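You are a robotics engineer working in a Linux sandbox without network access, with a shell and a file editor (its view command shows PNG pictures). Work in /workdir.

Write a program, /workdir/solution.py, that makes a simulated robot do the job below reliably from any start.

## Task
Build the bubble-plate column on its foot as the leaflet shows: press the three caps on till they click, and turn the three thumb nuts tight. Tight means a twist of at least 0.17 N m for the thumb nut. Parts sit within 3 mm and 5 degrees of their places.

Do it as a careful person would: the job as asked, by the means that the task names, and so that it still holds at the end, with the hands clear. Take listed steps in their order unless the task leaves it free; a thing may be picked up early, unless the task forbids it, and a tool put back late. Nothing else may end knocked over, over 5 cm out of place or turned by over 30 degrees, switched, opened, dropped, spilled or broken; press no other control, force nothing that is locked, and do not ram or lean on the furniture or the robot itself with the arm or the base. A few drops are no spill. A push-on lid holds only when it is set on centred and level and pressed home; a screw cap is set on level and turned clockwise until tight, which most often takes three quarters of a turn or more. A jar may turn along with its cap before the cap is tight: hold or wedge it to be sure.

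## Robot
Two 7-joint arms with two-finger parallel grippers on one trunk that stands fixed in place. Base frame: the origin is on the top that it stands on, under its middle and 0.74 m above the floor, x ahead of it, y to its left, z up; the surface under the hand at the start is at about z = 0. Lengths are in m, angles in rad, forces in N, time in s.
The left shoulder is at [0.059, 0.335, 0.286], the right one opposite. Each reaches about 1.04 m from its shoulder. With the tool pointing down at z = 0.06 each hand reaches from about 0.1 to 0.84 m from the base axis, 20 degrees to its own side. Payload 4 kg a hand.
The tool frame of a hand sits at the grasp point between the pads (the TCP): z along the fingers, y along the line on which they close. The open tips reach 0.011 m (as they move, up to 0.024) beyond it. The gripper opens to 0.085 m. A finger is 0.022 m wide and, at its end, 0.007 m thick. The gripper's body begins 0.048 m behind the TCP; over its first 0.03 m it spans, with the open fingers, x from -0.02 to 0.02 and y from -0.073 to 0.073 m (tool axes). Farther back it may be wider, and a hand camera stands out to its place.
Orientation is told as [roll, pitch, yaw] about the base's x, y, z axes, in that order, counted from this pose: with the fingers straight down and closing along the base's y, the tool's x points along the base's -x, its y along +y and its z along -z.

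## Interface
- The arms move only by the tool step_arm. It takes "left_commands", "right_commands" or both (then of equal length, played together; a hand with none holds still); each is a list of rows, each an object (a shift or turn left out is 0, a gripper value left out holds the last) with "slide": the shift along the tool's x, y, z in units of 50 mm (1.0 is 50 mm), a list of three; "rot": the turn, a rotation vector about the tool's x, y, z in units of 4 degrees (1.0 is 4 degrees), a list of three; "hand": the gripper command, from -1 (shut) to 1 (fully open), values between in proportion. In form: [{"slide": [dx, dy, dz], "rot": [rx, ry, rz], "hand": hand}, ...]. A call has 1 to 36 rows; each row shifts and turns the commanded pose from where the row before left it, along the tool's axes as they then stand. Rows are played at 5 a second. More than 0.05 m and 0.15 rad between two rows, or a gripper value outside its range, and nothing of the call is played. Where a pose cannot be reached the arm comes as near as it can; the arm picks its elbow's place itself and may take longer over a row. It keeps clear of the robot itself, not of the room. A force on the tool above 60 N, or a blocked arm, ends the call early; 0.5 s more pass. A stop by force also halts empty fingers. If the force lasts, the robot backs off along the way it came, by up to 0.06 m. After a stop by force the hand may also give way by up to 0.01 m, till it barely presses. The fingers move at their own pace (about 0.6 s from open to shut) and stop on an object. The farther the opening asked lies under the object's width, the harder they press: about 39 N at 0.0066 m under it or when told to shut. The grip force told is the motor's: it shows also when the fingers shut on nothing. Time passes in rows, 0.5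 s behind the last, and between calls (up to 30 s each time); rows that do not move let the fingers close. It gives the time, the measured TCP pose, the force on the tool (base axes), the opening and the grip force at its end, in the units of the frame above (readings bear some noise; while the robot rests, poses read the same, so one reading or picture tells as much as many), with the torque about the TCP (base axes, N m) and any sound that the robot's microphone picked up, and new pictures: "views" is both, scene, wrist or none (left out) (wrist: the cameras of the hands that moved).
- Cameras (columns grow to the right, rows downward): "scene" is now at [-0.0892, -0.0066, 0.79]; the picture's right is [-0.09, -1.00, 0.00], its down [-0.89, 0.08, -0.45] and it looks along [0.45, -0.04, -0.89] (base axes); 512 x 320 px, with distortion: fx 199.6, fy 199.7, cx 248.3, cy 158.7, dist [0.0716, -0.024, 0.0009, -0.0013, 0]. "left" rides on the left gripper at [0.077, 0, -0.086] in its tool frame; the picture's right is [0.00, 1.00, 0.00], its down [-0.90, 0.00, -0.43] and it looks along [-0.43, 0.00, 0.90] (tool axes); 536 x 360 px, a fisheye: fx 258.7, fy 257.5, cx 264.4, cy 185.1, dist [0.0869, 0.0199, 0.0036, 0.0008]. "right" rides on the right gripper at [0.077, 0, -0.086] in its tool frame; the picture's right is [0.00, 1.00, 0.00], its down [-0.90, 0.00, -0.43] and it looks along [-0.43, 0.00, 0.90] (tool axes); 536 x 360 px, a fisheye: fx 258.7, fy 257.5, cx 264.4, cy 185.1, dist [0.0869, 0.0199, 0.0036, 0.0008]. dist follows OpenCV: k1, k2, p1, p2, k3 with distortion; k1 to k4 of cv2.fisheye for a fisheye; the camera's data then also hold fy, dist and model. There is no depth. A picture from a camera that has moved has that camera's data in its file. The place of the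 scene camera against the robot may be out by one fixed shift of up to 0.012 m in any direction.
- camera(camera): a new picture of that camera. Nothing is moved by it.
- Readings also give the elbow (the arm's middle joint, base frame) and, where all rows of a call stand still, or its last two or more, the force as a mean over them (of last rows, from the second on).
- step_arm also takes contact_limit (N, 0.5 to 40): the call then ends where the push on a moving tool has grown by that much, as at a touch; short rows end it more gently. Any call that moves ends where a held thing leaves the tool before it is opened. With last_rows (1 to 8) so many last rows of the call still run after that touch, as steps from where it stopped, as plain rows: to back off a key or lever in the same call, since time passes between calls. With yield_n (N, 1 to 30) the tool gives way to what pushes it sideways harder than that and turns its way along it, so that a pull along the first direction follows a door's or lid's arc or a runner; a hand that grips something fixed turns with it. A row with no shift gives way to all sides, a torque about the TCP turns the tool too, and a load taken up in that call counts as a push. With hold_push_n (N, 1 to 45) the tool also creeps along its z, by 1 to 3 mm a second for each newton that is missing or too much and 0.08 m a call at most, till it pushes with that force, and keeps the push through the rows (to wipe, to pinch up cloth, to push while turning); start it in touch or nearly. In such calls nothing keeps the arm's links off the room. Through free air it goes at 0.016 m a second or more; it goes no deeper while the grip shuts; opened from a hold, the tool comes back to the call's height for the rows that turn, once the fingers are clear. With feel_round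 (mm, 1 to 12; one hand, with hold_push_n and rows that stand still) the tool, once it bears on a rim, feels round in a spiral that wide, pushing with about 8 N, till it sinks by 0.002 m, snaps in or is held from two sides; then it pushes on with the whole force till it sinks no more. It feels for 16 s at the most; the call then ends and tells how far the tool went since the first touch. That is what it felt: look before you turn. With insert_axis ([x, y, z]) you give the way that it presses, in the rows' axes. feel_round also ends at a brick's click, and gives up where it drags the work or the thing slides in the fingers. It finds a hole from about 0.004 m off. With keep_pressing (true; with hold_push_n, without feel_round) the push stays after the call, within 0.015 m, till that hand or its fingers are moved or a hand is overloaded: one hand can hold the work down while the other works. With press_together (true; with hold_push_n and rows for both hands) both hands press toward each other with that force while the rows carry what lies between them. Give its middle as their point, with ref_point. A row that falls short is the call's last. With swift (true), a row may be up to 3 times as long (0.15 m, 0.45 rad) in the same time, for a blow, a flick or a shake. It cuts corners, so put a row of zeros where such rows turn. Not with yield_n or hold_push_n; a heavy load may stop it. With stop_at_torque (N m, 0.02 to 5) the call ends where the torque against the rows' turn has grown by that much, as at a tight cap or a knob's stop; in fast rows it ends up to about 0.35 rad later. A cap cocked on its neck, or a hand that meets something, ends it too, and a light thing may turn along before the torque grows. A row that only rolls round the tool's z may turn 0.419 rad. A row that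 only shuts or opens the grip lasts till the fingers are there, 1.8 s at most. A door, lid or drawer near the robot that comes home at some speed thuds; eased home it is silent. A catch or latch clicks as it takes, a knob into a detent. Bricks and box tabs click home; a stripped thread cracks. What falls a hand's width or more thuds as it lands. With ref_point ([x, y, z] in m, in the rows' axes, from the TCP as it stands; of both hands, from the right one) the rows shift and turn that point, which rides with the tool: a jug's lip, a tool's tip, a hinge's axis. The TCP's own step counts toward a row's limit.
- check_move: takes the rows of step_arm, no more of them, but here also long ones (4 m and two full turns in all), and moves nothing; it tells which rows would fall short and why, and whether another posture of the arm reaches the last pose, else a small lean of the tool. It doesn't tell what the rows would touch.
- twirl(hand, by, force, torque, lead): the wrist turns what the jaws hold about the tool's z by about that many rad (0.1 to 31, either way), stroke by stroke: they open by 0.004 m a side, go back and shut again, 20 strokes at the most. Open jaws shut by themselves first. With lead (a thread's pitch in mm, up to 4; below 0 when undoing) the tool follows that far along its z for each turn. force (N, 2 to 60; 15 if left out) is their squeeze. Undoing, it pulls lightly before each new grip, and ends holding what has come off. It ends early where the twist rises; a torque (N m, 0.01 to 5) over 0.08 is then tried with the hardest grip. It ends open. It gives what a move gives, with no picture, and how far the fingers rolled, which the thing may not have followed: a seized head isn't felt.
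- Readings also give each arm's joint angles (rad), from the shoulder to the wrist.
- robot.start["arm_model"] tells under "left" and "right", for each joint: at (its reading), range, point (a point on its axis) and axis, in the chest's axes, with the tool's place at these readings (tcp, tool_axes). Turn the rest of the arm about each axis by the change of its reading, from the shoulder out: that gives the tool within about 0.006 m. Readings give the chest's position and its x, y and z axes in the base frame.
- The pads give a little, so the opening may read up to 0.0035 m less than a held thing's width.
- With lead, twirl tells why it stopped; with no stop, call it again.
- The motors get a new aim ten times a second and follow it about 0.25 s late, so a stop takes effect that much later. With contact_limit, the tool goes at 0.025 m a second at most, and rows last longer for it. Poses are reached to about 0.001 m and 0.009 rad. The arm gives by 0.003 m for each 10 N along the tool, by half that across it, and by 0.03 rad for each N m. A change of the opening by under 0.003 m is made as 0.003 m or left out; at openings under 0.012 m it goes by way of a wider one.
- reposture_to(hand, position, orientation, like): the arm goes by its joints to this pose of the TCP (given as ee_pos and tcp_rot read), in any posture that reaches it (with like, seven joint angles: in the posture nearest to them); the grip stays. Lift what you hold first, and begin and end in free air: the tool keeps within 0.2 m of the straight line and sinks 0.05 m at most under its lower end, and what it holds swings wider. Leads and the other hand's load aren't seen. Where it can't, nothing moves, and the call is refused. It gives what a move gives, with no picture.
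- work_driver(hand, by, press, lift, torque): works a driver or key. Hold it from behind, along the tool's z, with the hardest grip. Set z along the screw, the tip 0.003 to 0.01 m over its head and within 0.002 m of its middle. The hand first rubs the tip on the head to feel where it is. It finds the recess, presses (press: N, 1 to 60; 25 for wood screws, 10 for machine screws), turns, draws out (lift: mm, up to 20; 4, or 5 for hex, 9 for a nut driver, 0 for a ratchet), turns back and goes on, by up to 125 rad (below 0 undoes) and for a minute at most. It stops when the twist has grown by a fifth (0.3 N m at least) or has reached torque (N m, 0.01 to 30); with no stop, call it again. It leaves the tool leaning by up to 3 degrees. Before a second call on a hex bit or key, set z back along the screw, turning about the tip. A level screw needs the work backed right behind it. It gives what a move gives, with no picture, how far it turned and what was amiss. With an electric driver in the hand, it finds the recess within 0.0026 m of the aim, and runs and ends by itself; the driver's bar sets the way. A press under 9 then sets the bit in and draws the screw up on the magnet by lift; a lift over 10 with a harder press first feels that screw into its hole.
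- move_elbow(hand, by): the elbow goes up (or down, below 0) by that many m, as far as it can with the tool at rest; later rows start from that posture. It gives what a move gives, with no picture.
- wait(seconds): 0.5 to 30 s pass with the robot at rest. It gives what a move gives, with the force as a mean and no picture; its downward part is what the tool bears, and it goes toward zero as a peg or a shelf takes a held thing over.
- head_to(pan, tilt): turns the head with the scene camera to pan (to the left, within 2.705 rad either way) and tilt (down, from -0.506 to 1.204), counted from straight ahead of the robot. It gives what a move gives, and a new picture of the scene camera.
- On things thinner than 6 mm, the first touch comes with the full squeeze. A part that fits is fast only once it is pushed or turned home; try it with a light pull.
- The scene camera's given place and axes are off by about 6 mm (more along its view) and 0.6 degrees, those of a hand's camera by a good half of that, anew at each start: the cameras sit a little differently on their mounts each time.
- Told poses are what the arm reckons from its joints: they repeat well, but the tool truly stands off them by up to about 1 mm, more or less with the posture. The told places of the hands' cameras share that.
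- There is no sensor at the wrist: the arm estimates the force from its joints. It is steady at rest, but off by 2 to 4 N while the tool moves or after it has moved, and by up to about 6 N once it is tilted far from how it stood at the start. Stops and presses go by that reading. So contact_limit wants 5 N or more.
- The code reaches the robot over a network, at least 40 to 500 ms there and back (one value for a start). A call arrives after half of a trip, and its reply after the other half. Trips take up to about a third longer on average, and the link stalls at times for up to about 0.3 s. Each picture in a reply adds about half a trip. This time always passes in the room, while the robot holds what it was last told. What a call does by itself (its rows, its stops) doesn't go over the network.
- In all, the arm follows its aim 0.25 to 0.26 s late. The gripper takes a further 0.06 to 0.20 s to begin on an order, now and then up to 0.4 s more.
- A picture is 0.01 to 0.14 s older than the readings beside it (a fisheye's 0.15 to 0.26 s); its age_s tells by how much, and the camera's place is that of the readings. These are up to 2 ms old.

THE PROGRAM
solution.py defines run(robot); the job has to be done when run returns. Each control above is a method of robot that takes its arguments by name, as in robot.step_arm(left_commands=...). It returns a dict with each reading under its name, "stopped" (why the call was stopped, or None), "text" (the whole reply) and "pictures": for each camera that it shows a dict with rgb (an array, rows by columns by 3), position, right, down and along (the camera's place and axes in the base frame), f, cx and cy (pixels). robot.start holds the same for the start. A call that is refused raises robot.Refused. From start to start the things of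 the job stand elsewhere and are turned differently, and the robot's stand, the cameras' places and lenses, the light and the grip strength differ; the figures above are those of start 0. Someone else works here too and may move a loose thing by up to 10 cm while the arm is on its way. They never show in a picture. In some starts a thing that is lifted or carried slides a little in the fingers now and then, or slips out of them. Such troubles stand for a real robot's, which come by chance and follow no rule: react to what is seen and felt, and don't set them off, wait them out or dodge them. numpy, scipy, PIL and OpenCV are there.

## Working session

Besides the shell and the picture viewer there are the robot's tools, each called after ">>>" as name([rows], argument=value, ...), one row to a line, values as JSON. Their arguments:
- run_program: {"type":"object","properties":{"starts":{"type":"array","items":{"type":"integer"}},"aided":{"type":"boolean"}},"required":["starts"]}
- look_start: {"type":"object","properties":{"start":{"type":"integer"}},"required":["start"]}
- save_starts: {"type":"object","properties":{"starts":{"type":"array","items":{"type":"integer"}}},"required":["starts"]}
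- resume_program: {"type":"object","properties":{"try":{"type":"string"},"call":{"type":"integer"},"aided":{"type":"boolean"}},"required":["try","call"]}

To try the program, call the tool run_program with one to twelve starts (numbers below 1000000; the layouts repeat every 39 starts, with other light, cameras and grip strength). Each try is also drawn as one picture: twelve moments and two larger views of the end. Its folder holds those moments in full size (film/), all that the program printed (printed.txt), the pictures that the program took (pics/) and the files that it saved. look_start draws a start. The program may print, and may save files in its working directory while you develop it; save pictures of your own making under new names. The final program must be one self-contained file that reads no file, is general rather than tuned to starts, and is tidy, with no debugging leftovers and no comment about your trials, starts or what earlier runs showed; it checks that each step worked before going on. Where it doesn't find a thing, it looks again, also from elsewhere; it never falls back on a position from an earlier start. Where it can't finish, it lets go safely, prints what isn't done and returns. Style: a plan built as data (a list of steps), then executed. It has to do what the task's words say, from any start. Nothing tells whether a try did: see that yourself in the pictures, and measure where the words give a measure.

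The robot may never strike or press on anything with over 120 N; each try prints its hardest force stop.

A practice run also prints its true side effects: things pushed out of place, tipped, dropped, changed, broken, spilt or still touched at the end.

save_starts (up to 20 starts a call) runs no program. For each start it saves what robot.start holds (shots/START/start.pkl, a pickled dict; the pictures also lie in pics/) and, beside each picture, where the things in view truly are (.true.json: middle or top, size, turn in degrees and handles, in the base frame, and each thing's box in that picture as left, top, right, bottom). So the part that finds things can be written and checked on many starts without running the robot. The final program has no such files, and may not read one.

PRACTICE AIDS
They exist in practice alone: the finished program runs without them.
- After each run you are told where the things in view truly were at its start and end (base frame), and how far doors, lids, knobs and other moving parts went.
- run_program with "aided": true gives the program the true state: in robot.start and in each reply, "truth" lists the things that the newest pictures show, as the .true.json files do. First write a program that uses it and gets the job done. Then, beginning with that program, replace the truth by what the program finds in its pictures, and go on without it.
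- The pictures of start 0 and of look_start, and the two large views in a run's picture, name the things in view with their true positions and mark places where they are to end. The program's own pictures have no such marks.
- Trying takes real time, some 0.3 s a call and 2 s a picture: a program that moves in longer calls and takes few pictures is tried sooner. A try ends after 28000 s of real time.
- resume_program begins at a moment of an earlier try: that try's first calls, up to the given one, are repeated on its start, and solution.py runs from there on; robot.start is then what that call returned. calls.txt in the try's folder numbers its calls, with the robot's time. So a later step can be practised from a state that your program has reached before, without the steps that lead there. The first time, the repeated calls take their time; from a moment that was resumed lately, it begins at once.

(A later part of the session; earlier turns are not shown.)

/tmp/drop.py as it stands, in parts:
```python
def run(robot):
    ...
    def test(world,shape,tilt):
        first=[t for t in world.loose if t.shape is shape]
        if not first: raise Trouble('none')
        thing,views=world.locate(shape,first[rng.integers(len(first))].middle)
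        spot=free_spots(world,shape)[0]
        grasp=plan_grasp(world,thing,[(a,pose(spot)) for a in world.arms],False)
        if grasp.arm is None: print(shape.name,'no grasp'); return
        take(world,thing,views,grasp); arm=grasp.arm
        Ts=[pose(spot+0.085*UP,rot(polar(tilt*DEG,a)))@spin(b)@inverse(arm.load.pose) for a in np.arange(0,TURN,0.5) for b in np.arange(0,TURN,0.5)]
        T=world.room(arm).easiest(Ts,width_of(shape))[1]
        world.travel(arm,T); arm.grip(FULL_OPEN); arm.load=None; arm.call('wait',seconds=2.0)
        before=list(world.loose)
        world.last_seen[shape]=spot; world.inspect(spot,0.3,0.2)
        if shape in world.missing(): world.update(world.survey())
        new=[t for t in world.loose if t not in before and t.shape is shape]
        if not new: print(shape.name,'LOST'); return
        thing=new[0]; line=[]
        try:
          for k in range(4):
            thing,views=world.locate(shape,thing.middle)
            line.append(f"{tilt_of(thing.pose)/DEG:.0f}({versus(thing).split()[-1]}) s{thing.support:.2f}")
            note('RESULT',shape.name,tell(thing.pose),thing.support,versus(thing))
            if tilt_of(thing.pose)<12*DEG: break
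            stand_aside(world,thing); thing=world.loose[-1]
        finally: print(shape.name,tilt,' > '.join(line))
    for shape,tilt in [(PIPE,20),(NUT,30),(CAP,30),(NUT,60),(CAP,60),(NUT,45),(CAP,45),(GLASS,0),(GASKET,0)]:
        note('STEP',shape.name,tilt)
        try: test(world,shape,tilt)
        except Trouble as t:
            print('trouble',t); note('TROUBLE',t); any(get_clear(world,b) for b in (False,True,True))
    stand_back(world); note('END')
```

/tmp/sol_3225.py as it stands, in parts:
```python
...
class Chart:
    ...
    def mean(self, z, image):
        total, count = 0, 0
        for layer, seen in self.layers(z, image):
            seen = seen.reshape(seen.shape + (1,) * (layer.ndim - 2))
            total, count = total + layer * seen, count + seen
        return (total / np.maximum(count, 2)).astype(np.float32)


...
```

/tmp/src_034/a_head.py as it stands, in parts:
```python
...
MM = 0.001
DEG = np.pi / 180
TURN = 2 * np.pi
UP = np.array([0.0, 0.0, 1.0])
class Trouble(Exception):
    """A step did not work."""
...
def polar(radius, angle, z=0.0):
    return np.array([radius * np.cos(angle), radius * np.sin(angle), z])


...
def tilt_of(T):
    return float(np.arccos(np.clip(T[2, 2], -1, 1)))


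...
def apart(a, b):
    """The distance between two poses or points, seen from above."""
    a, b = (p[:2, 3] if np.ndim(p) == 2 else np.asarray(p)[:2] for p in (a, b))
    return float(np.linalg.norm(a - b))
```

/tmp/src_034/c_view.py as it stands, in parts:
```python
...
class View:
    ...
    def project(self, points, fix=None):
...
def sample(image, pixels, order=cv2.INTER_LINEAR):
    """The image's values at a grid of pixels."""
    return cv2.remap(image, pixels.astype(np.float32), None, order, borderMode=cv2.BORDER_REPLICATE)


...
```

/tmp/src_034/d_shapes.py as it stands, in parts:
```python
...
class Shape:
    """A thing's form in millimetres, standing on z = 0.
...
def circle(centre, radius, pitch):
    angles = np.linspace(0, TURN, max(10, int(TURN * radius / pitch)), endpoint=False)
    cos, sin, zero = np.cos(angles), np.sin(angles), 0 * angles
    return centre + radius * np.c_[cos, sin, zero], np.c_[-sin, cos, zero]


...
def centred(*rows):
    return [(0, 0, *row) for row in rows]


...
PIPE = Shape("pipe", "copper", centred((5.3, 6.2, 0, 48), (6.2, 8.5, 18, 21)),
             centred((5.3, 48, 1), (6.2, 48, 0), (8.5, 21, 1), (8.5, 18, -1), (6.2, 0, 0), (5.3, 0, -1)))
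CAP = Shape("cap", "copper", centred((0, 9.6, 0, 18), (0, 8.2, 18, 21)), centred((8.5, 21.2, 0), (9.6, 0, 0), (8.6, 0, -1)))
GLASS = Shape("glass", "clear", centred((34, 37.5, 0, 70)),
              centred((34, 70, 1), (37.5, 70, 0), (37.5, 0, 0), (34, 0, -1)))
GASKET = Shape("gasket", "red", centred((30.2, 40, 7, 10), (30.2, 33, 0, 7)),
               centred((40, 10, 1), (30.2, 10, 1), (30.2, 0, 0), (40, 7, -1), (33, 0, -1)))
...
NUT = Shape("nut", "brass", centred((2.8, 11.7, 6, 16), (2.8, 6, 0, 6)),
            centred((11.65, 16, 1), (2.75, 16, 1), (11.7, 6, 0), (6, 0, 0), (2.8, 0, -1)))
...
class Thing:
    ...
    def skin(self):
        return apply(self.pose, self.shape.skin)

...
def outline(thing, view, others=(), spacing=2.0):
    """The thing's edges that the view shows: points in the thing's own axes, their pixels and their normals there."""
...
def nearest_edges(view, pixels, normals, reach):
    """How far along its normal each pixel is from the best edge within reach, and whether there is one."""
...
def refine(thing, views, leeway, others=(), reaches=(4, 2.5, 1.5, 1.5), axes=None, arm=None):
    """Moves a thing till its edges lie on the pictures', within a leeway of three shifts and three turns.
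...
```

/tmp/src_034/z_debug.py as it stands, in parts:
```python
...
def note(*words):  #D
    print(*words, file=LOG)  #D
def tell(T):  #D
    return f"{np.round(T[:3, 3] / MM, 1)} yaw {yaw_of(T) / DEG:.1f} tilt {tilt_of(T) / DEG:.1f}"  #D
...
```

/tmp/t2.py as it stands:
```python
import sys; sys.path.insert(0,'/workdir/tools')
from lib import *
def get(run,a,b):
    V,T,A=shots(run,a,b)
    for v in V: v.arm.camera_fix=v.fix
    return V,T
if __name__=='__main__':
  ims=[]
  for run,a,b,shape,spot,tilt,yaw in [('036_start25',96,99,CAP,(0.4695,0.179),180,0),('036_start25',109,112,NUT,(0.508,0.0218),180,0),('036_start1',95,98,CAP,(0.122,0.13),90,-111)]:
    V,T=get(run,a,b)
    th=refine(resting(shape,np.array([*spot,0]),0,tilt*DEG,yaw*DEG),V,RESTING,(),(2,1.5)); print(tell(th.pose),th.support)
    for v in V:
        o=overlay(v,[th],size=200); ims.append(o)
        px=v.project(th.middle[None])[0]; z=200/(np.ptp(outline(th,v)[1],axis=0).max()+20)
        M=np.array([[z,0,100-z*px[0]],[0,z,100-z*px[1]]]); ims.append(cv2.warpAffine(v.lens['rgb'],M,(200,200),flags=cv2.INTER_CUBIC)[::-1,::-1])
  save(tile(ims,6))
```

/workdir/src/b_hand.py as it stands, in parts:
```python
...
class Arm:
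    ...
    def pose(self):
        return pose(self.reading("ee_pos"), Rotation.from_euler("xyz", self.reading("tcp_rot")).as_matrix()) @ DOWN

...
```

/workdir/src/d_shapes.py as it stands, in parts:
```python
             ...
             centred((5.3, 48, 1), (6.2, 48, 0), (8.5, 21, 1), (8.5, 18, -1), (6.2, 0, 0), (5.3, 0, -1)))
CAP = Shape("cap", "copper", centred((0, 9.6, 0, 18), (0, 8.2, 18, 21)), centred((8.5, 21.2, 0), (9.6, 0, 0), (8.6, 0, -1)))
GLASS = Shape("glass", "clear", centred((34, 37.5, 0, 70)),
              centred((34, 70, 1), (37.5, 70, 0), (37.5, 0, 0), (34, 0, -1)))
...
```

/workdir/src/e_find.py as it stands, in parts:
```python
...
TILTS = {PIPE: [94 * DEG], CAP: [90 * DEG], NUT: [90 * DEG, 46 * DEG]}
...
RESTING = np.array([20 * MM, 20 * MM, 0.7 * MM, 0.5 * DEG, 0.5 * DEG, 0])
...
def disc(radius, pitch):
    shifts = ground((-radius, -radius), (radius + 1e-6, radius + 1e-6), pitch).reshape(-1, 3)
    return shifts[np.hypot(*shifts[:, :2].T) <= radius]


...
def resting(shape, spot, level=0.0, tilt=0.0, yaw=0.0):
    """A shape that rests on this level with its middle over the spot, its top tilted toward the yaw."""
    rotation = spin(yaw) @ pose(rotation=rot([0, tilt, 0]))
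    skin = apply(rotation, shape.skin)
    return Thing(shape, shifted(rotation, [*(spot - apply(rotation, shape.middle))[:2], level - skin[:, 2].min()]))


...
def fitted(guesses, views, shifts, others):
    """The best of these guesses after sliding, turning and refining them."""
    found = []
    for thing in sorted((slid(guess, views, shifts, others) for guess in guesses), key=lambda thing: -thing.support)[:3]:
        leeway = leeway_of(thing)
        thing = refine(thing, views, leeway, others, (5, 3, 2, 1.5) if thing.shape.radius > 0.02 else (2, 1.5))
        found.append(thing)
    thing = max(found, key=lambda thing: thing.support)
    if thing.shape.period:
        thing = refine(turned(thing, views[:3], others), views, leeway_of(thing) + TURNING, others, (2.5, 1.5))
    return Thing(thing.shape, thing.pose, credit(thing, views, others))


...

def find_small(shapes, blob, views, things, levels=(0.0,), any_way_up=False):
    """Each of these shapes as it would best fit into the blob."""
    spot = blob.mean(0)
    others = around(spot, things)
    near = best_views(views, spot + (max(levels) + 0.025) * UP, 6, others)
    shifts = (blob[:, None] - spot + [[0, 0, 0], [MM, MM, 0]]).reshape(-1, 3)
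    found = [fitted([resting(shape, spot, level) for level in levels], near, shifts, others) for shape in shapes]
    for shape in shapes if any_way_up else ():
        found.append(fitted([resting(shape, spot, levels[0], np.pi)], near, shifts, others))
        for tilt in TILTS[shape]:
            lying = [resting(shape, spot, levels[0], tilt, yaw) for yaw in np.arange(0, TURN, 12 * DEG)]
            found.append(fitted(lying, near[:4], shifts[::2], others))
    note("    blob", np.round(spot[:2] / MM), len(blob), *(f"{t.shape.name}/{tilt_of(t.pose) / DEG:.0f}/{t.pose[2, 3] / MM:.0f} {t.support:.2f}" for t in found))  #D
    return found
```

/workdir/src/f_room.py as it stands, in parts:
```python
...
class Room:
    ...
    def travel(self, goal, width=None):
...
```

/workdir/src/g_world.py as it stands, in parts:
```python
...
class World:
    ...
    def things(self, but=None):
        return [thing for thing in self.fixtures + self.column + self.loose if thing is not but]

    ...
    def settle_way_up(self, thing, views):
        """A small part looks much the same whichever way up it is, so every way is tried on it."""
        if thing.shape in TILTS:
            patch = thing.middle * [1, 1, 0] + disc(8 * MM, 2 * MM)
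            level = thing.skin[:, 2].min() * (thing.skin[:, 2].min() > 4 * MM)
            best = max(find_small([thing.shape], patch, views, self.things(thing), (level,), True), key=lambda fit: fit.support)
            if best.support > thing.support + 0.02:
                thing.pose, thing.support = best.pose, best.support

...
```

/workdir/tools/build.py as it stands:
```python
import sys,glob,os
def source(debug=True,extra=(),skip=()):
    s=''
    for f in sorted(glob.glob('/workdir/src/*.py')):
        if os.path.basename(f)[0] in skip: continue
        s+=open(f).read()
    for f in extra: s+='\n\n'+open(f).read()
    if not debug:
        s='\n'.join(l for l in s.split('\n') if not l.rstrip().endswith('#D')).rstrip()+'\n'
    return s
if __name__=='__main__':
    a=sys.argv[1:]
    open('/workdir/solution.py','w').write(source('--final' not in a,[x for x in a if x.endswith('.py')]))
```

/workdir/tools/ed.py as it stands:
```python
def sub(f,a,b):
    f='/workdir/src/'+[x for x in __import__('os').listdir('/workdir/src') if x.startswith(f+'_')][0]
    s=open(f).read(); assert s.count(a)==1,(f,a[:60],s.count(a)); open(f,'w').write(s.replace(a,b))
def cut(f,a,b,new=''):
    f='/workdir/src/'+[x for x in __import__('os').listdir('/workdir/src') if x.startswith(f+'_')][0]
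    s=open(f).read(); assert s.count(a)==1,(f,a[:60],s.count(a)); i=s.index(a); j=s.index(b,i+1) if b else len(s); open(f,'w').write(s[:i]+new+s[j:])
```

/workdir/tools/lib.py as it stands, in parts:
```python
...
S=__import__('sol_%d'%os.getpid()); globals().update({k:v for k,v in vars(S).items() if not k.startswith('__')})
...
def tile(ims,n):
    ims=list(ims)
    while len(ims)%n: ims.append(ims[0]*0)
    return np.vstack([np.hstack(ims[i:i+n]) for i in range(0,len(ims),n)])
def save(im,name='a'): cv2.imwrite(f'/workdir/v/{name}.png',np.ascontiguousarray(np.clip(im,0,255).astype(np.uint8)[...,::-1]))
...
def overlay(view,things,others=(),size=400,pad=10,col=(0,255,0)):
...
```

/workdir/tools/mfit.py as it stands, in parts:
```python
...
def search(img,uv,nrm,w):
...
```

View /workdir/v/a.png

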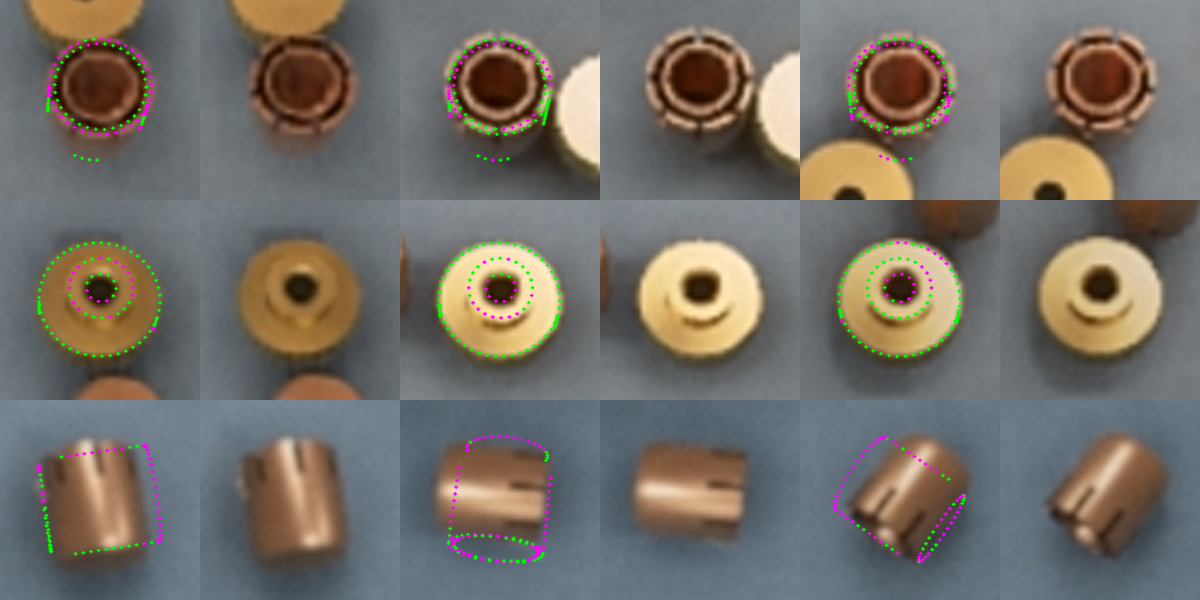

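```bash
cd /workdir && cat > /tmp/t3.py <<'E'
import sys; sys.path.insert(0,'/tmp')
from t2 import *
V,T=get('036_start25',96,99)
c=np.array([0.4697,0.1789,0])
for z in (0.0195,0.0205,0.0215):
  R=np.arange(0,0.012,0.0003); P=[]
  for v in V:
    pts=np.array([circle(c+[0,0,z],r+1e-5,1e9)[0] for r in R]); pts=np.array([[c+polar(r,a,z) for a in np.arange(0,TURN,0.1)] for r in R])
    P.append(sample(v.rgb.sum(2)/3,v.project(pts),cv2.INTER_CUBIC).mean(1))
  print(z,np.round(np.mean(P,0)).astype(int))
print(np.round(R*1e3,1))
ims=[]
for run,a,b,spot in [('036_start1',95,98,(0.122,0.13))]:
    V,T=get(run,a,b); spot=np.array([*spot,0])
    F=[fitted([resting(CAP,spot,0,90*DEG,y*DEG)],V,disc(4*MM,MM),()) for y in range(0,360,10)]
    print([f"{y}:{f.support:.2f}" for y,f in zip(range(0,360,10),F)])
    th=max(F,key=lambda f:f.support); print(tell(th.pose),th.pose[:3,2])
    for v in V:
        ims.append(overlay(v,[th],size=380))
save(tile(ims,3))
E
python3 /tmp/t3.py;  grep -n "RESULT\|picture" runs/036_start25/log.txt | sed 's/  */ /g' | awk '/picture/{p=$3; next} {print p, $0}' | cut -c1-150;grep -n "RESULT\|picture" runs/036_start1/log.txt | sed 's/  */ /g' | awk '/picture/{p=$3; next} {print p, $0}' | cut -c1-150
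```

```text
0.0195 [ 40  40  40  40  40  41  41  41  41  41  41  40  40  42  46  52  60  68  77  84  89  90  87  82  76  72  71  73  78  83  88  94  99 103 106 106 105 103 102 102 103]
0.0205 [ 40  40  40  40  41  41  42  42  42  42  42  42  41  41  42  46  53  62  74  87  97 102 100  91  78  66  58  59  68  82  96 106 112 113 110 106 103 101 101 101 103]
0.0215 [ 40  40  40  41  41  42  43  43  43  43  43  43  42  41  40  42  48  58  72  89 103 111 109  97  78  60  49  50  63  83 104 118 122 119 111 105 100  99 100 101 103]
[ 0.   0.3  0.6  0.9  1.2  1.5  1.8  2.1  2.4  2.7  3.   3.3  3.6  3.9  4.2  4.5  4.8  5.1  5.4  5.7  6.   6.3  6.6  6.9  7.2  7.5  7.8  8.1  8.4  8.7  9.   9.3  9.6  9.9 10.2 10.5 10.8 11.1 11.4
 11.7 12. ]
['0:0.39', '10:0.35', '20:0.39', '30:0.35', '40:0.42', '50:0.36', '60:0.36', '70:0.40', '80:0.35', '90:0.32', '100:0.36', '110:0.42', '120:0.32', '130:0.33', '140:0.29', '150:0.56', '160:0.57', '170:0.42', '180:0.30', '190:0.30', '200:0.30', '210:0.29', '220:0.28', '230:0.34', '240:0.37', '250:0.42', '260:0.35', '270:0.32', '280:0.31', '290:0.32', '300:0.36', '310:0.35', '320:0.38', '330:0.66', '340:0.69', '350:0.58']
[114.3 132.9  10.1] yaw -21.6 tilt 89.0 [ 0.9293 -0.369   0.0176]
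v042 173:RESULT pipe [540.7 146.4 9.1] yaw -118.6 tilt 91.4 0.44724417715091264 TRUE-EST [-4.2 1.6 -0.5] yaw 159.0 tilt 94
v057 255:RESULT pipe [501. -99.1 -0.1] yaw -143.9 tilt 0.3 0.6139379760642302 TRUE-EST [-0.9 0.2 0.1] yaw 83.0 tilt 0
v070 319:RESULT nut [494.5 107.9 4.2] yaw -52.7 tilt 45.9 0.7281743835692606 TRUE-EST [-0.2 0.5 0.2] yaw -175.0 tilt 45
v085 396:RESULT nut [479. 199.7 -0.3] yaw 107.9 tilt 0.3 0.7629317805247836 TRUE-EST [-0. 0.3 0.3] yaw -28.0 tilt 0
v098 466:RESULT cap [469.5 178.8 0.8] yaw 0.0 tilt 0.3 0.5855101672375614 TRUE-EST [-0.5 0.2 -0.3] yaw 164.0 tilt 180
v111 528:RESULT nut [508.1 21.4 4.6] yaw 0.0 tilt 0.1 0.5175641800824752 TRUE-EST [-0.2 0.6 -4.6] yaw 2.0 tilt 180
v124 591:RESULT cap [530.5 135.8 9.8] yaw -133.5 tilt 89.1 0.6137389096758495 TRUE-EST [-0.2 -0.2 0. ] yaw 135.0 tilt 90
v139 681:RESULT cap [169.9 100.5 9.5] yaw -5.6 tilt 90.2 0.6518599855514263 TRUE-EST [ 0.6 -0.2 0.5] yaw -89.0 tilt 89
v154 767:RESULT cap [500.2 100. -0.8] yaw -72.1 tilt 0.3 0.8336878285441309 TRUE-EST [-0.2 0. 1.3] yaw 88.0 tilt 0
v170 843:RESULT cap [187.9 28.4 -0.5] yaw -0.0 tilt 0.2 0.7410104864681277 TRUE-EST [ 0.1 -0.4 1. ] yaw -140.0 tilt 0
v201 964:RESULT glass [191.2 132. -0.4] yaw -0.0 tilt 0.1 0.4891534745570537 TRUE-EST [-0.2 0. 0.4] yaw 118.0 tilt 0
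v214 1020:RESULT gasket [156.7 -72.6 0.4] yaw -0.0 tilt 0.2 0.8152796370459373 TRUE-EST [ 0.3 0.6 -0.4] yaw -97.0 tilt 0
v039 170:RESULT nut [218.7 101.8 0.6] yaw -0.0 tilt 0.1 0.6984734824683869 TRUE-EST [-0.7 0.2 -0.6] yaw -110.0 tilt 0
v051 231:RESULT cap [134.7 21.7 -0.3] yaw -0.0 tilt 0.1 0.829224994957485 TRUE-EST [-0.7 0.2 0.8] yaw -73.0 tilt 0
v064 308:RESULT nut [270.7 165.4 12.5] yaw -68.5 tilt 88.8 0.5811745829281565 TRUE-EST [-0.6 0.1 -0.7] yaw -158.0 tilt 90
v079 392:RESULT nut [478.7 199.2 0.2] yaw 63.9 tilt 0.4 0.737288299693918 TRUE-EST [ 0.3 -0.2 -0.2] yaw 76.0 tilt 0
v092 461:RESULT cap [120.9 120.3 16.7] yaw 68.4 tilt 91.8 0.45086058054162736 TRUE-EST [-0.8 -1. -6.4] yaw 69.0 tilt 90
v113 584:RESULT nut [305.9 94.3 0.3] yaw 0.0 tilt 0.1 0.7216379645908124 TRUE-EST [-0.9 -0.3 -0.3] yaw -33.0 tilt 0
v126 649:RESULT cap [381.3 196. -0.5] yaw -0.0 tilt 0.2 0.7675377892404663 TRUE-EST [-0.3 -0.1 1. ] yaw -140.0 tilt 0
v152 772:RESULT glass [567.9 161.4 -0.4] yaw 0.0 tilt 0.1 0.4763691790305423 TRUE-EST [ 0.1 -0.5 0.4] yaw 121.0 tilt 0
```

View /workdir/v/a.png

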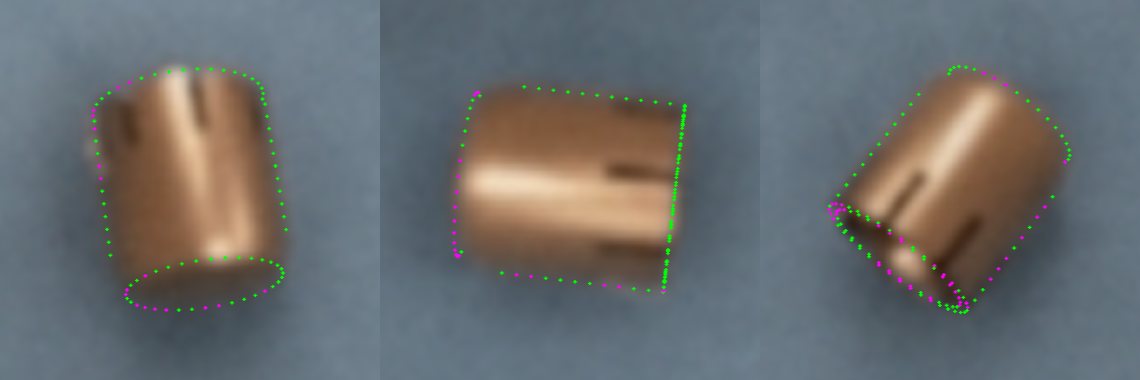

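```bash
cd /workdir && python3 - <<'E'
import sys; sys.path.insert(0,'tools')
from ed import *
sub('d','''CAP = Shape("cap", "copper", centred((0, 9.6, 0, 18), (0, 8.2, 18, 21)), centred((8.5, 21.2, 0), (9.6, 0, 0), (8.6, 0, -1)))''',
'''CAP = Shape("cap", "copper", centred((0, 9.6, 0, 18), (0, 8.2, 18, 21)),
            centred((8.5, 21.2, 0), (9.6, 0, 0), (8.7, 0, -1), (7.1, 0, -1), (5.5, 0, -1)))''')
cut('e','''        for tilt in TILTS[shape]:''','    note("    blob"','''        found += [find_lying(shape, tilt, spot, levels[0], near[:4], shifts[::2], others) for tilt in TILTS[shape]]
''')
sub('e','def find_small(','''def find_lying(shape, tilt, spot, level, views, shifts, others):
    """A part that has toppled, its two ends told apart by a closer try each way."""
    def best(spot, yaws, shifts):
        return fitted([resting(shape, spot, level, tilt, yaw) for yaw in yaws], views, shifts, others)

    rough = best(spot, np.arange(0, TURN, 10 * DEG), shifts)
    yaw = np.arctan2(rough.pose[1, 2], rough.pose[0, 2])
    return max((best(rough.middle, end + np.array([-5, 0, 5]) * DEG, disc(5 * MM, MM)) for end in (yaw, yaw + np.pi)),
               key=lambda thing: thing.support)


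def find_small(''')
sub('e','if thing.shape.radius > 0.02 else (2, 1.5))','if thing.shape.radius > 0.02 else (2, 1.5, 1.5))')
cut('g','''            patch = thing.middle''','''            if best.support >''','''            patch, level = thing.middle * [1, 1, 0] + disc(8 * MM, 2 * MM), thing.skin[:, 2].min()
            fits = [fit for level in ((0.0, level) if level > 4 * MM else (0.0,))
                    for fit in find_small([thing.shape], patch, views, self.things(thing), (level,), True)]
            best = max(fits, key=lambda fit: fit.support)
''')
E
cat > /tmp/t4.py <<'E'
import sys,re; sys.path.insert(0,'/tmp')
from t2 import *
S.note=lambda *a:None
rng=np.random.default_rng(0)
for run in sys.argv[1:]:
  p=0
  for l in open(f'/workdir/runs/{run}/log.txt'):
    m=re.match(r'\s+picture v(\d+)',l)
    if m: p=int(m.group(1))
    if l.startswith('RESULT') and l.split()[1] in('cap','nut','pipe'):
        shape=getattr(S,l.split()[1].upper()); xy=np.array([float(x) for x in re.search(r'\[(.*?)\]',l).group(1).split()])*MM
        V,T=get(run,p-2,p+1); t=min((t for t in T if shape.name in t['name'].split()[-1]),key=lambda t:apart(t['centre'],xy))
        c=np.array(t['centre'])*[1,1,0]; t0=time.time()
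        F=find_small([shape],c+polar(4*MM,rng.random()*7)+disc(8*MM,2*MM),V,[],(0.0,),True)
        b=max(F,key=lambda f:f.support)
        print(shape.name,'true',t['tilt'],'|',*(f"{tilt_of(f.pose)/DEG:.0f}:{f.support:.2f}" for f in F),'|',np.round((b.middle-t['centre'])/MM,1),f"{time.time()-t0:.1f}s")
E
python3 /tmp/t4.py 036_start25 036_start1
```

```text
pipe true 94 | 0:0.36 180:0.37 93:0.63 | [-0.7  0.3  0.1] 0.6s
pipe true 0 | 0:0.62 180:0.49 96:0.09 | [ 0.9 -0.2 -0.2] 0.6s
nut true 45 | 0:0.40 180:0.39 89:0.44 46:0.73 | [ 0.1 -0.6 -0.2] 0.8s
nut true 0 | 0:0.77 180:0.37 87:0.41 41:0.44 | [ 0.1 -0.2 -0.3] 0.9s
cap true 180 | 0:0.55 180:0.65 91:0.46 | [ 0.3 -0.3  0.1] 0.6s
nut true 180 | 0:0.43 180:0.73 88:0.42 43:0.46 | [ 0.2 -0.6 -0.1] 0.8s
cap true 90 | 0:0.30 180:0.27 89:0.62 | [ 0.2  0.1 -0.1] 0.5s
cap true 89 | 0:0.38 180:0.31 90:0.65 | [-0.8  0.1 -1.1] 0.5s
cap true 0 | 0:0.83 180:0.34 87:0.39 | [ 0.2 -0.  -1.2] 0.5s
cap true 0 | 0:0.74 180:0.35 89:0.43 | [-0.1  0.4 -1. ] 0.5s
nut true 0 | 0:0.70 180:0.32 91:0.38 41:0.47 | [ 0.7 -0.2  0.7] 0.8s
cap true 0 | 0:0.83 180:0.34 89:0.42 | [ 0.7 -0.2 -0.8] 0.5s
nut true 90 | 0:0.33 180:0.32 89:0.58 46:0.39 | [ 0.6 -0.1  0.6] 0.8s
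nut true 0 | 0:0.74 180:0.39 89:0.41 43:0.47 | [-0.3  0.2  0. ] 0.8s
cap true 90 | 0:0.36 180:0.26 88:0.66 | [ 0.1 -0.1  0.5] 0.5s
nut true 0 | 0:0.72 180:0.30 87:0.39 42:0.43 | [0.9 0.3 0.4] 0.8s
cap true 0 | 0:0.77 180:0.36 88:0.40 | [ 0.4  0.1 -1.1] 0.5s
```

```bash
cd /workdir && cat > /tmp/t5.py <<'E'
import sys; sys.path.insert(0,'/tmp')
from t2 import *
V,T=get('036_start25',96,99); c=np.array([0.4697,0.1789,0])
def sc(rims):
    s=Shape("cap","copper",centred((0,9.6,0,18),(0,8.2,18,21)),centred(*rims))
    t=refine(resting(s,c,0,np.pi),V,RESTING,(),(2,1.5,1.5)); return round(t.support,2),round(t.pose[2,3]*1e3,1)
for z in (0,-0.7):
  for a,b,d in itertools.product((8.5,8.8),(6.9,7.2),(5.3,5.6)):
    print(z,a,b,d,sc([(8.5,21.2,0),(9.6,0,0),(a,z,-1),(b,z,-1),(d,z,-1)]))
for r in (5.2,5.4,5.6,5.8,6.8,7.0,7.2,7.4,8.4,8.6,8.8,9.0,9.6,9.9,10.2):
    s=Shape("cap","copper",centred((0,1,15,21)),centred((r,0,0))); t=Thing(s,pose(c+[0,0,0.0215],np.diag([1,-1,-1.])))
    print(r,[ (round(float(np.mean(ok&(abs(off)<0.7))),2)) for v in V for o in [outline(t,v)] for off,ok in [nearest_edges(v,o[1],o[2],1.5)]])
E
python3 /tmp/t5.py
```

```text
0 8.5 6.9 5.3 (0.57, 21.3)
0 8.5 6.9 5.6 (0.59, 21.3)
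0 8.5 7.2 5.3 (0.61, 21.5)
0 8.5 7.2 5.6 (0.63, 21.5)
0 8.8 6.9 5.3 (0.61, 21.5)
0 8.8 6.9 5.6 (0.62, 21.5)
0 8.8 7.2 5.3 (0.64, 21.5)
0 8.8 7.2 5.6 (0.66, 21.6)
-0.7 8.5 6.9 5.3 (0.62, 20.8)
-0.7 8.5 6.9 5.6 (0.64, 20.8)
-0.7 8.5 7.2 5.3 (0.65, 20.8)
-0.7 8.5 7.2 5.6 (0.67, 20.9)
-0.7 8.8 6.9 5.3 (0.65, 20.8)
-0.7 8.8 6.9 5.6 (0.67, 20.8)
-0.7 8.8 7.2 5.3 (0.68, 20.9)
-0.7 8.8 7.2 5.6 (0.7, 20.9)
5.2 [0.7, 0.6, 0.7]
5.4 [0.71, 0.76, 0.71]
5.6 [0.82, 0.86, 0.73]
5.8 [0.7, 0.61, 0.65]
6.8 [0.74, 0.56, 0.67]
7.0 [0.96, 0.82, 0.75]
7.2 [0.93, 0.9, 0.79]
7.4 [0.79, 0.69, 0.72]
8.4 [0.61, 0.64, 0.67]
8.6 [0.88, 0.85, 0.76]
8.8 [0.97, 0.8, 0.77]
9.0 [0.97, 0.61, 0.69]
9.6 [0.24, 0.71, 0.61]
9.9 [0.41, 0.54, 0.56]
10.2 [0.66, 0.63, 0.61]
```

```bash
cd /workdir && python3 - <<'E'
import sys; sys.path.insert(0,'tools')
from ed import *
sub('d','(8.7, 0, -1), (7.1, 0, -1), (5.5, 0, -1)','(8.8, -0.7, -1), (7.2, -0.7, -1), (5.6, -0.7, -1)')
s=open('/tmp/drop.py').read()
s=s.replace("[(PIPE,20),(NUT,30),(CAP,30),(NUT,60),(CAP,60),(NUT,45),(CAP,45),(GLASS,0),(GASKET,0)]","[(PIPE,20),(NUT,60),(CAP,60),(NUT,60),(CAP,30),(NUT,55),(CAP,50),(NUT,60),(GLASS,15),(GASKET,15)]")
s=s.replace("        world.travel(arm,T);","        if T is None: raise Trouble('no drop pose')\n        world.travel(arm,T);").replace("spot+0.085*UP","spot+0.095*UP")
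open('/tmp/drop.py','w').write(s)
E
python3 tools/build.py /tmp/drop.py
```

```text
(no output)
```

>>> run_program(starts=[25,2], aided=true)

```text
start 25: the program ran to its end; ended at 2785 s after 1507 calls; force stops 0; side effects: column cap0 on the floor; picture: runs/037_start25/film.png
truly, at the start (base frame, m): bubble plate middle [0.359, 0.15, 0.027], turned -73.0 degrees; overflow pipe middle [0.244, 0.279, 0.024], turned 130.0 degrees; sight glass middle [0.169, -0.031, 0.035], turned -169.0 degrees; red gasket middle [0.226, -0.218, 0.005], turned -104.0 degrees; brass flange middle [0.384, -0.187, 0.018], turned 74.0 degrees; bubble cap middle [0.27, 0.334, 0.011], turned -28.0 degrees; bubble cap middle [0.175, 0.098, 0.011], turned -64.0 degrees; bubble cap middle [0.49, 0.0, 0.011], turned -110.0 degrees; thumb nut middle [0.241, -0.428, 0.008], turned -14.0 degrees; thumb nut middle [0.372, -0.3, 0.008], turned -169.0 degrees; thumb nut middle [0.401, -0.402, 0.008], turned -123.0 degrees; leaflet middle [0.663, 0.0, 0.133], turned -90.0 degrees; plate rest middle [0.359, 0.15, 0.009], turned -88.0 degrees; peg block middle [0.38, 0.32, 0.015], turned -90.0 degrees
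truly, at the end (base frame, m): bubble plate middle [0.52, -0.34, 0.009], turned 150.0 degrees; overflow pipe middle [0.5, -0.099, 0.024], turned -71.0 degrees; sight glass middle [0.178, 0.198, 0.038], turned 57.0 degrees; red gasket middle [0.155, -0.091, 0.005], turned 75.0 degrees; brass flange middle [0.384, -0.187, 0.018], turned 74.0 degrees; bubble cap middle [0.175, 0.098, 0.011], turned -64.0 degrees; bubble cap middle [0.5, 0.1, 0.011], turned 87.0 degrees; thumb nut middle [0.241, -0.428, 0.008], turned -14.0 degrees; thumb nut middle [0.46, 0.18, 0.008], turned -104.0 degrees
pipe 20 93(94) s0.72 > 0(0) s0.61
nut 60 87(90) s0.36 > 0(0) s0.74
cap 60 85(0) s0.39 > 0(0) s0.84
nut no grasp
cap 30 90(90) s0.63 > 0(0) s0.81
nut 55 180(180) s0.73 > 90(90) s0.66 > 0(0) s0.71
cap 50 90(90) s0.59 > 0(0) s0.84
nut 60 180(180) s0.71 > 90(90) s0.65 > 0(0) s0.74
glass 15 0(90) s0.27
gasket 15 0(0) s0.84

start 2: the program ran to its end; ended at 3565 s after 1970 calls; force stops 1, the hardest at 60 N; side effects: none; picture: runs/037_start2/film.png
truly, at the start (base frame, m): bubble plate middle [0.445, 0.156, 0.027], turned 5.0 degrees; overflow pipe middle [0.435, 0.372, 0.024], turned -86.0 degrees; sight glass middle [0.28, -0.183, 0.035], turned 1.0 degrees; red gasket middle [0.251, -0.34, 0.005], turned -154.0 degrees; brass flange middle [0.412, -0.2, 0.018], turned -10.0 degrees; bubble cap middle [0.241, 0.338, 0.011], turned -107.0 degrees; bubble cap middle [0.334, -0.097, 0.011], turned -86.0 degrees; bubble cap middle [0.207, 0.065, 0.011], turned -142.0 degrees; thumb nut middle [0.446, -0.079, 0.008], turned -97.0 degrees; thumb nut middle [0.235, -0.088, 0.008], turned 94.0 degrees; thumb nut middle [0.101, -0.12, 0.008], turned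 -106.0 degrees; leaflet middle [0.643, 0.003, 0.133], turned -89.0 degrees; plate rest middle [0.455, 0.17, 0.009], turned -91.0 degrees; peg block middle [0.38, 0.32, 0.015], turned -90.0 degrees
truly, at the end (base frame, m): bubble plate middle [0.445, 0.156, 0.027], turned 5.0 degrees; overflow pipe middle [0.159, -0.021, 0.008], turned 90.0 degrees; sight glass middle [0.33, -0.287, 0.038], turned 36.0 degrees; red gasket middle [0.242, -0.16, 0.005], turned 118.0 degrees; brass flange middle [0.412, -0.2, 0.018], turned -10.0 degrees; bubble cap middle [0.241, 0.338, 0.011], turned -107.0 degrees; bubble cap middle [0.099, -0.1, 0.011], turned 180.0 degrees; bubble cap middle [0.22, 0.14, 0.011], turned 124.0 degrees; thumb nut middle [0.16, 0.08, 0.008], turned -88.0 degrees; thumb nut middle [0.299, 0.18, 0.008], turned 102.0 degrees; thumb nut middle [0.48, -0.079, 0.008], turned -35.0 degrees
pipe 20 92(94) s0.54 > 95(94) s0.56 > 93(94) s0.54 > 94(94) s0.55
nut 60 46(45) s0.77 > 0(0) s0.73
cap 60 89(90) s0.64 > 0(0) s0.74
nut 60 47(45) s0.72 > 1(0) s0.77
cap 30 90(90) s0.62 > 90(90) s0.61 > 0(0) s0.81
nut 55 180(180) s0.73 > 90(90) s0.63 > 0(0) s0.76
cap 50 180(180) s0.67 > 88(89) s0.63 > 0(0) s0.81
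nut 60 46(45) s0.75 > 0(0) s0.75
glass 15 1(90) s0.30
gasket 15 0(0) s0.86
```

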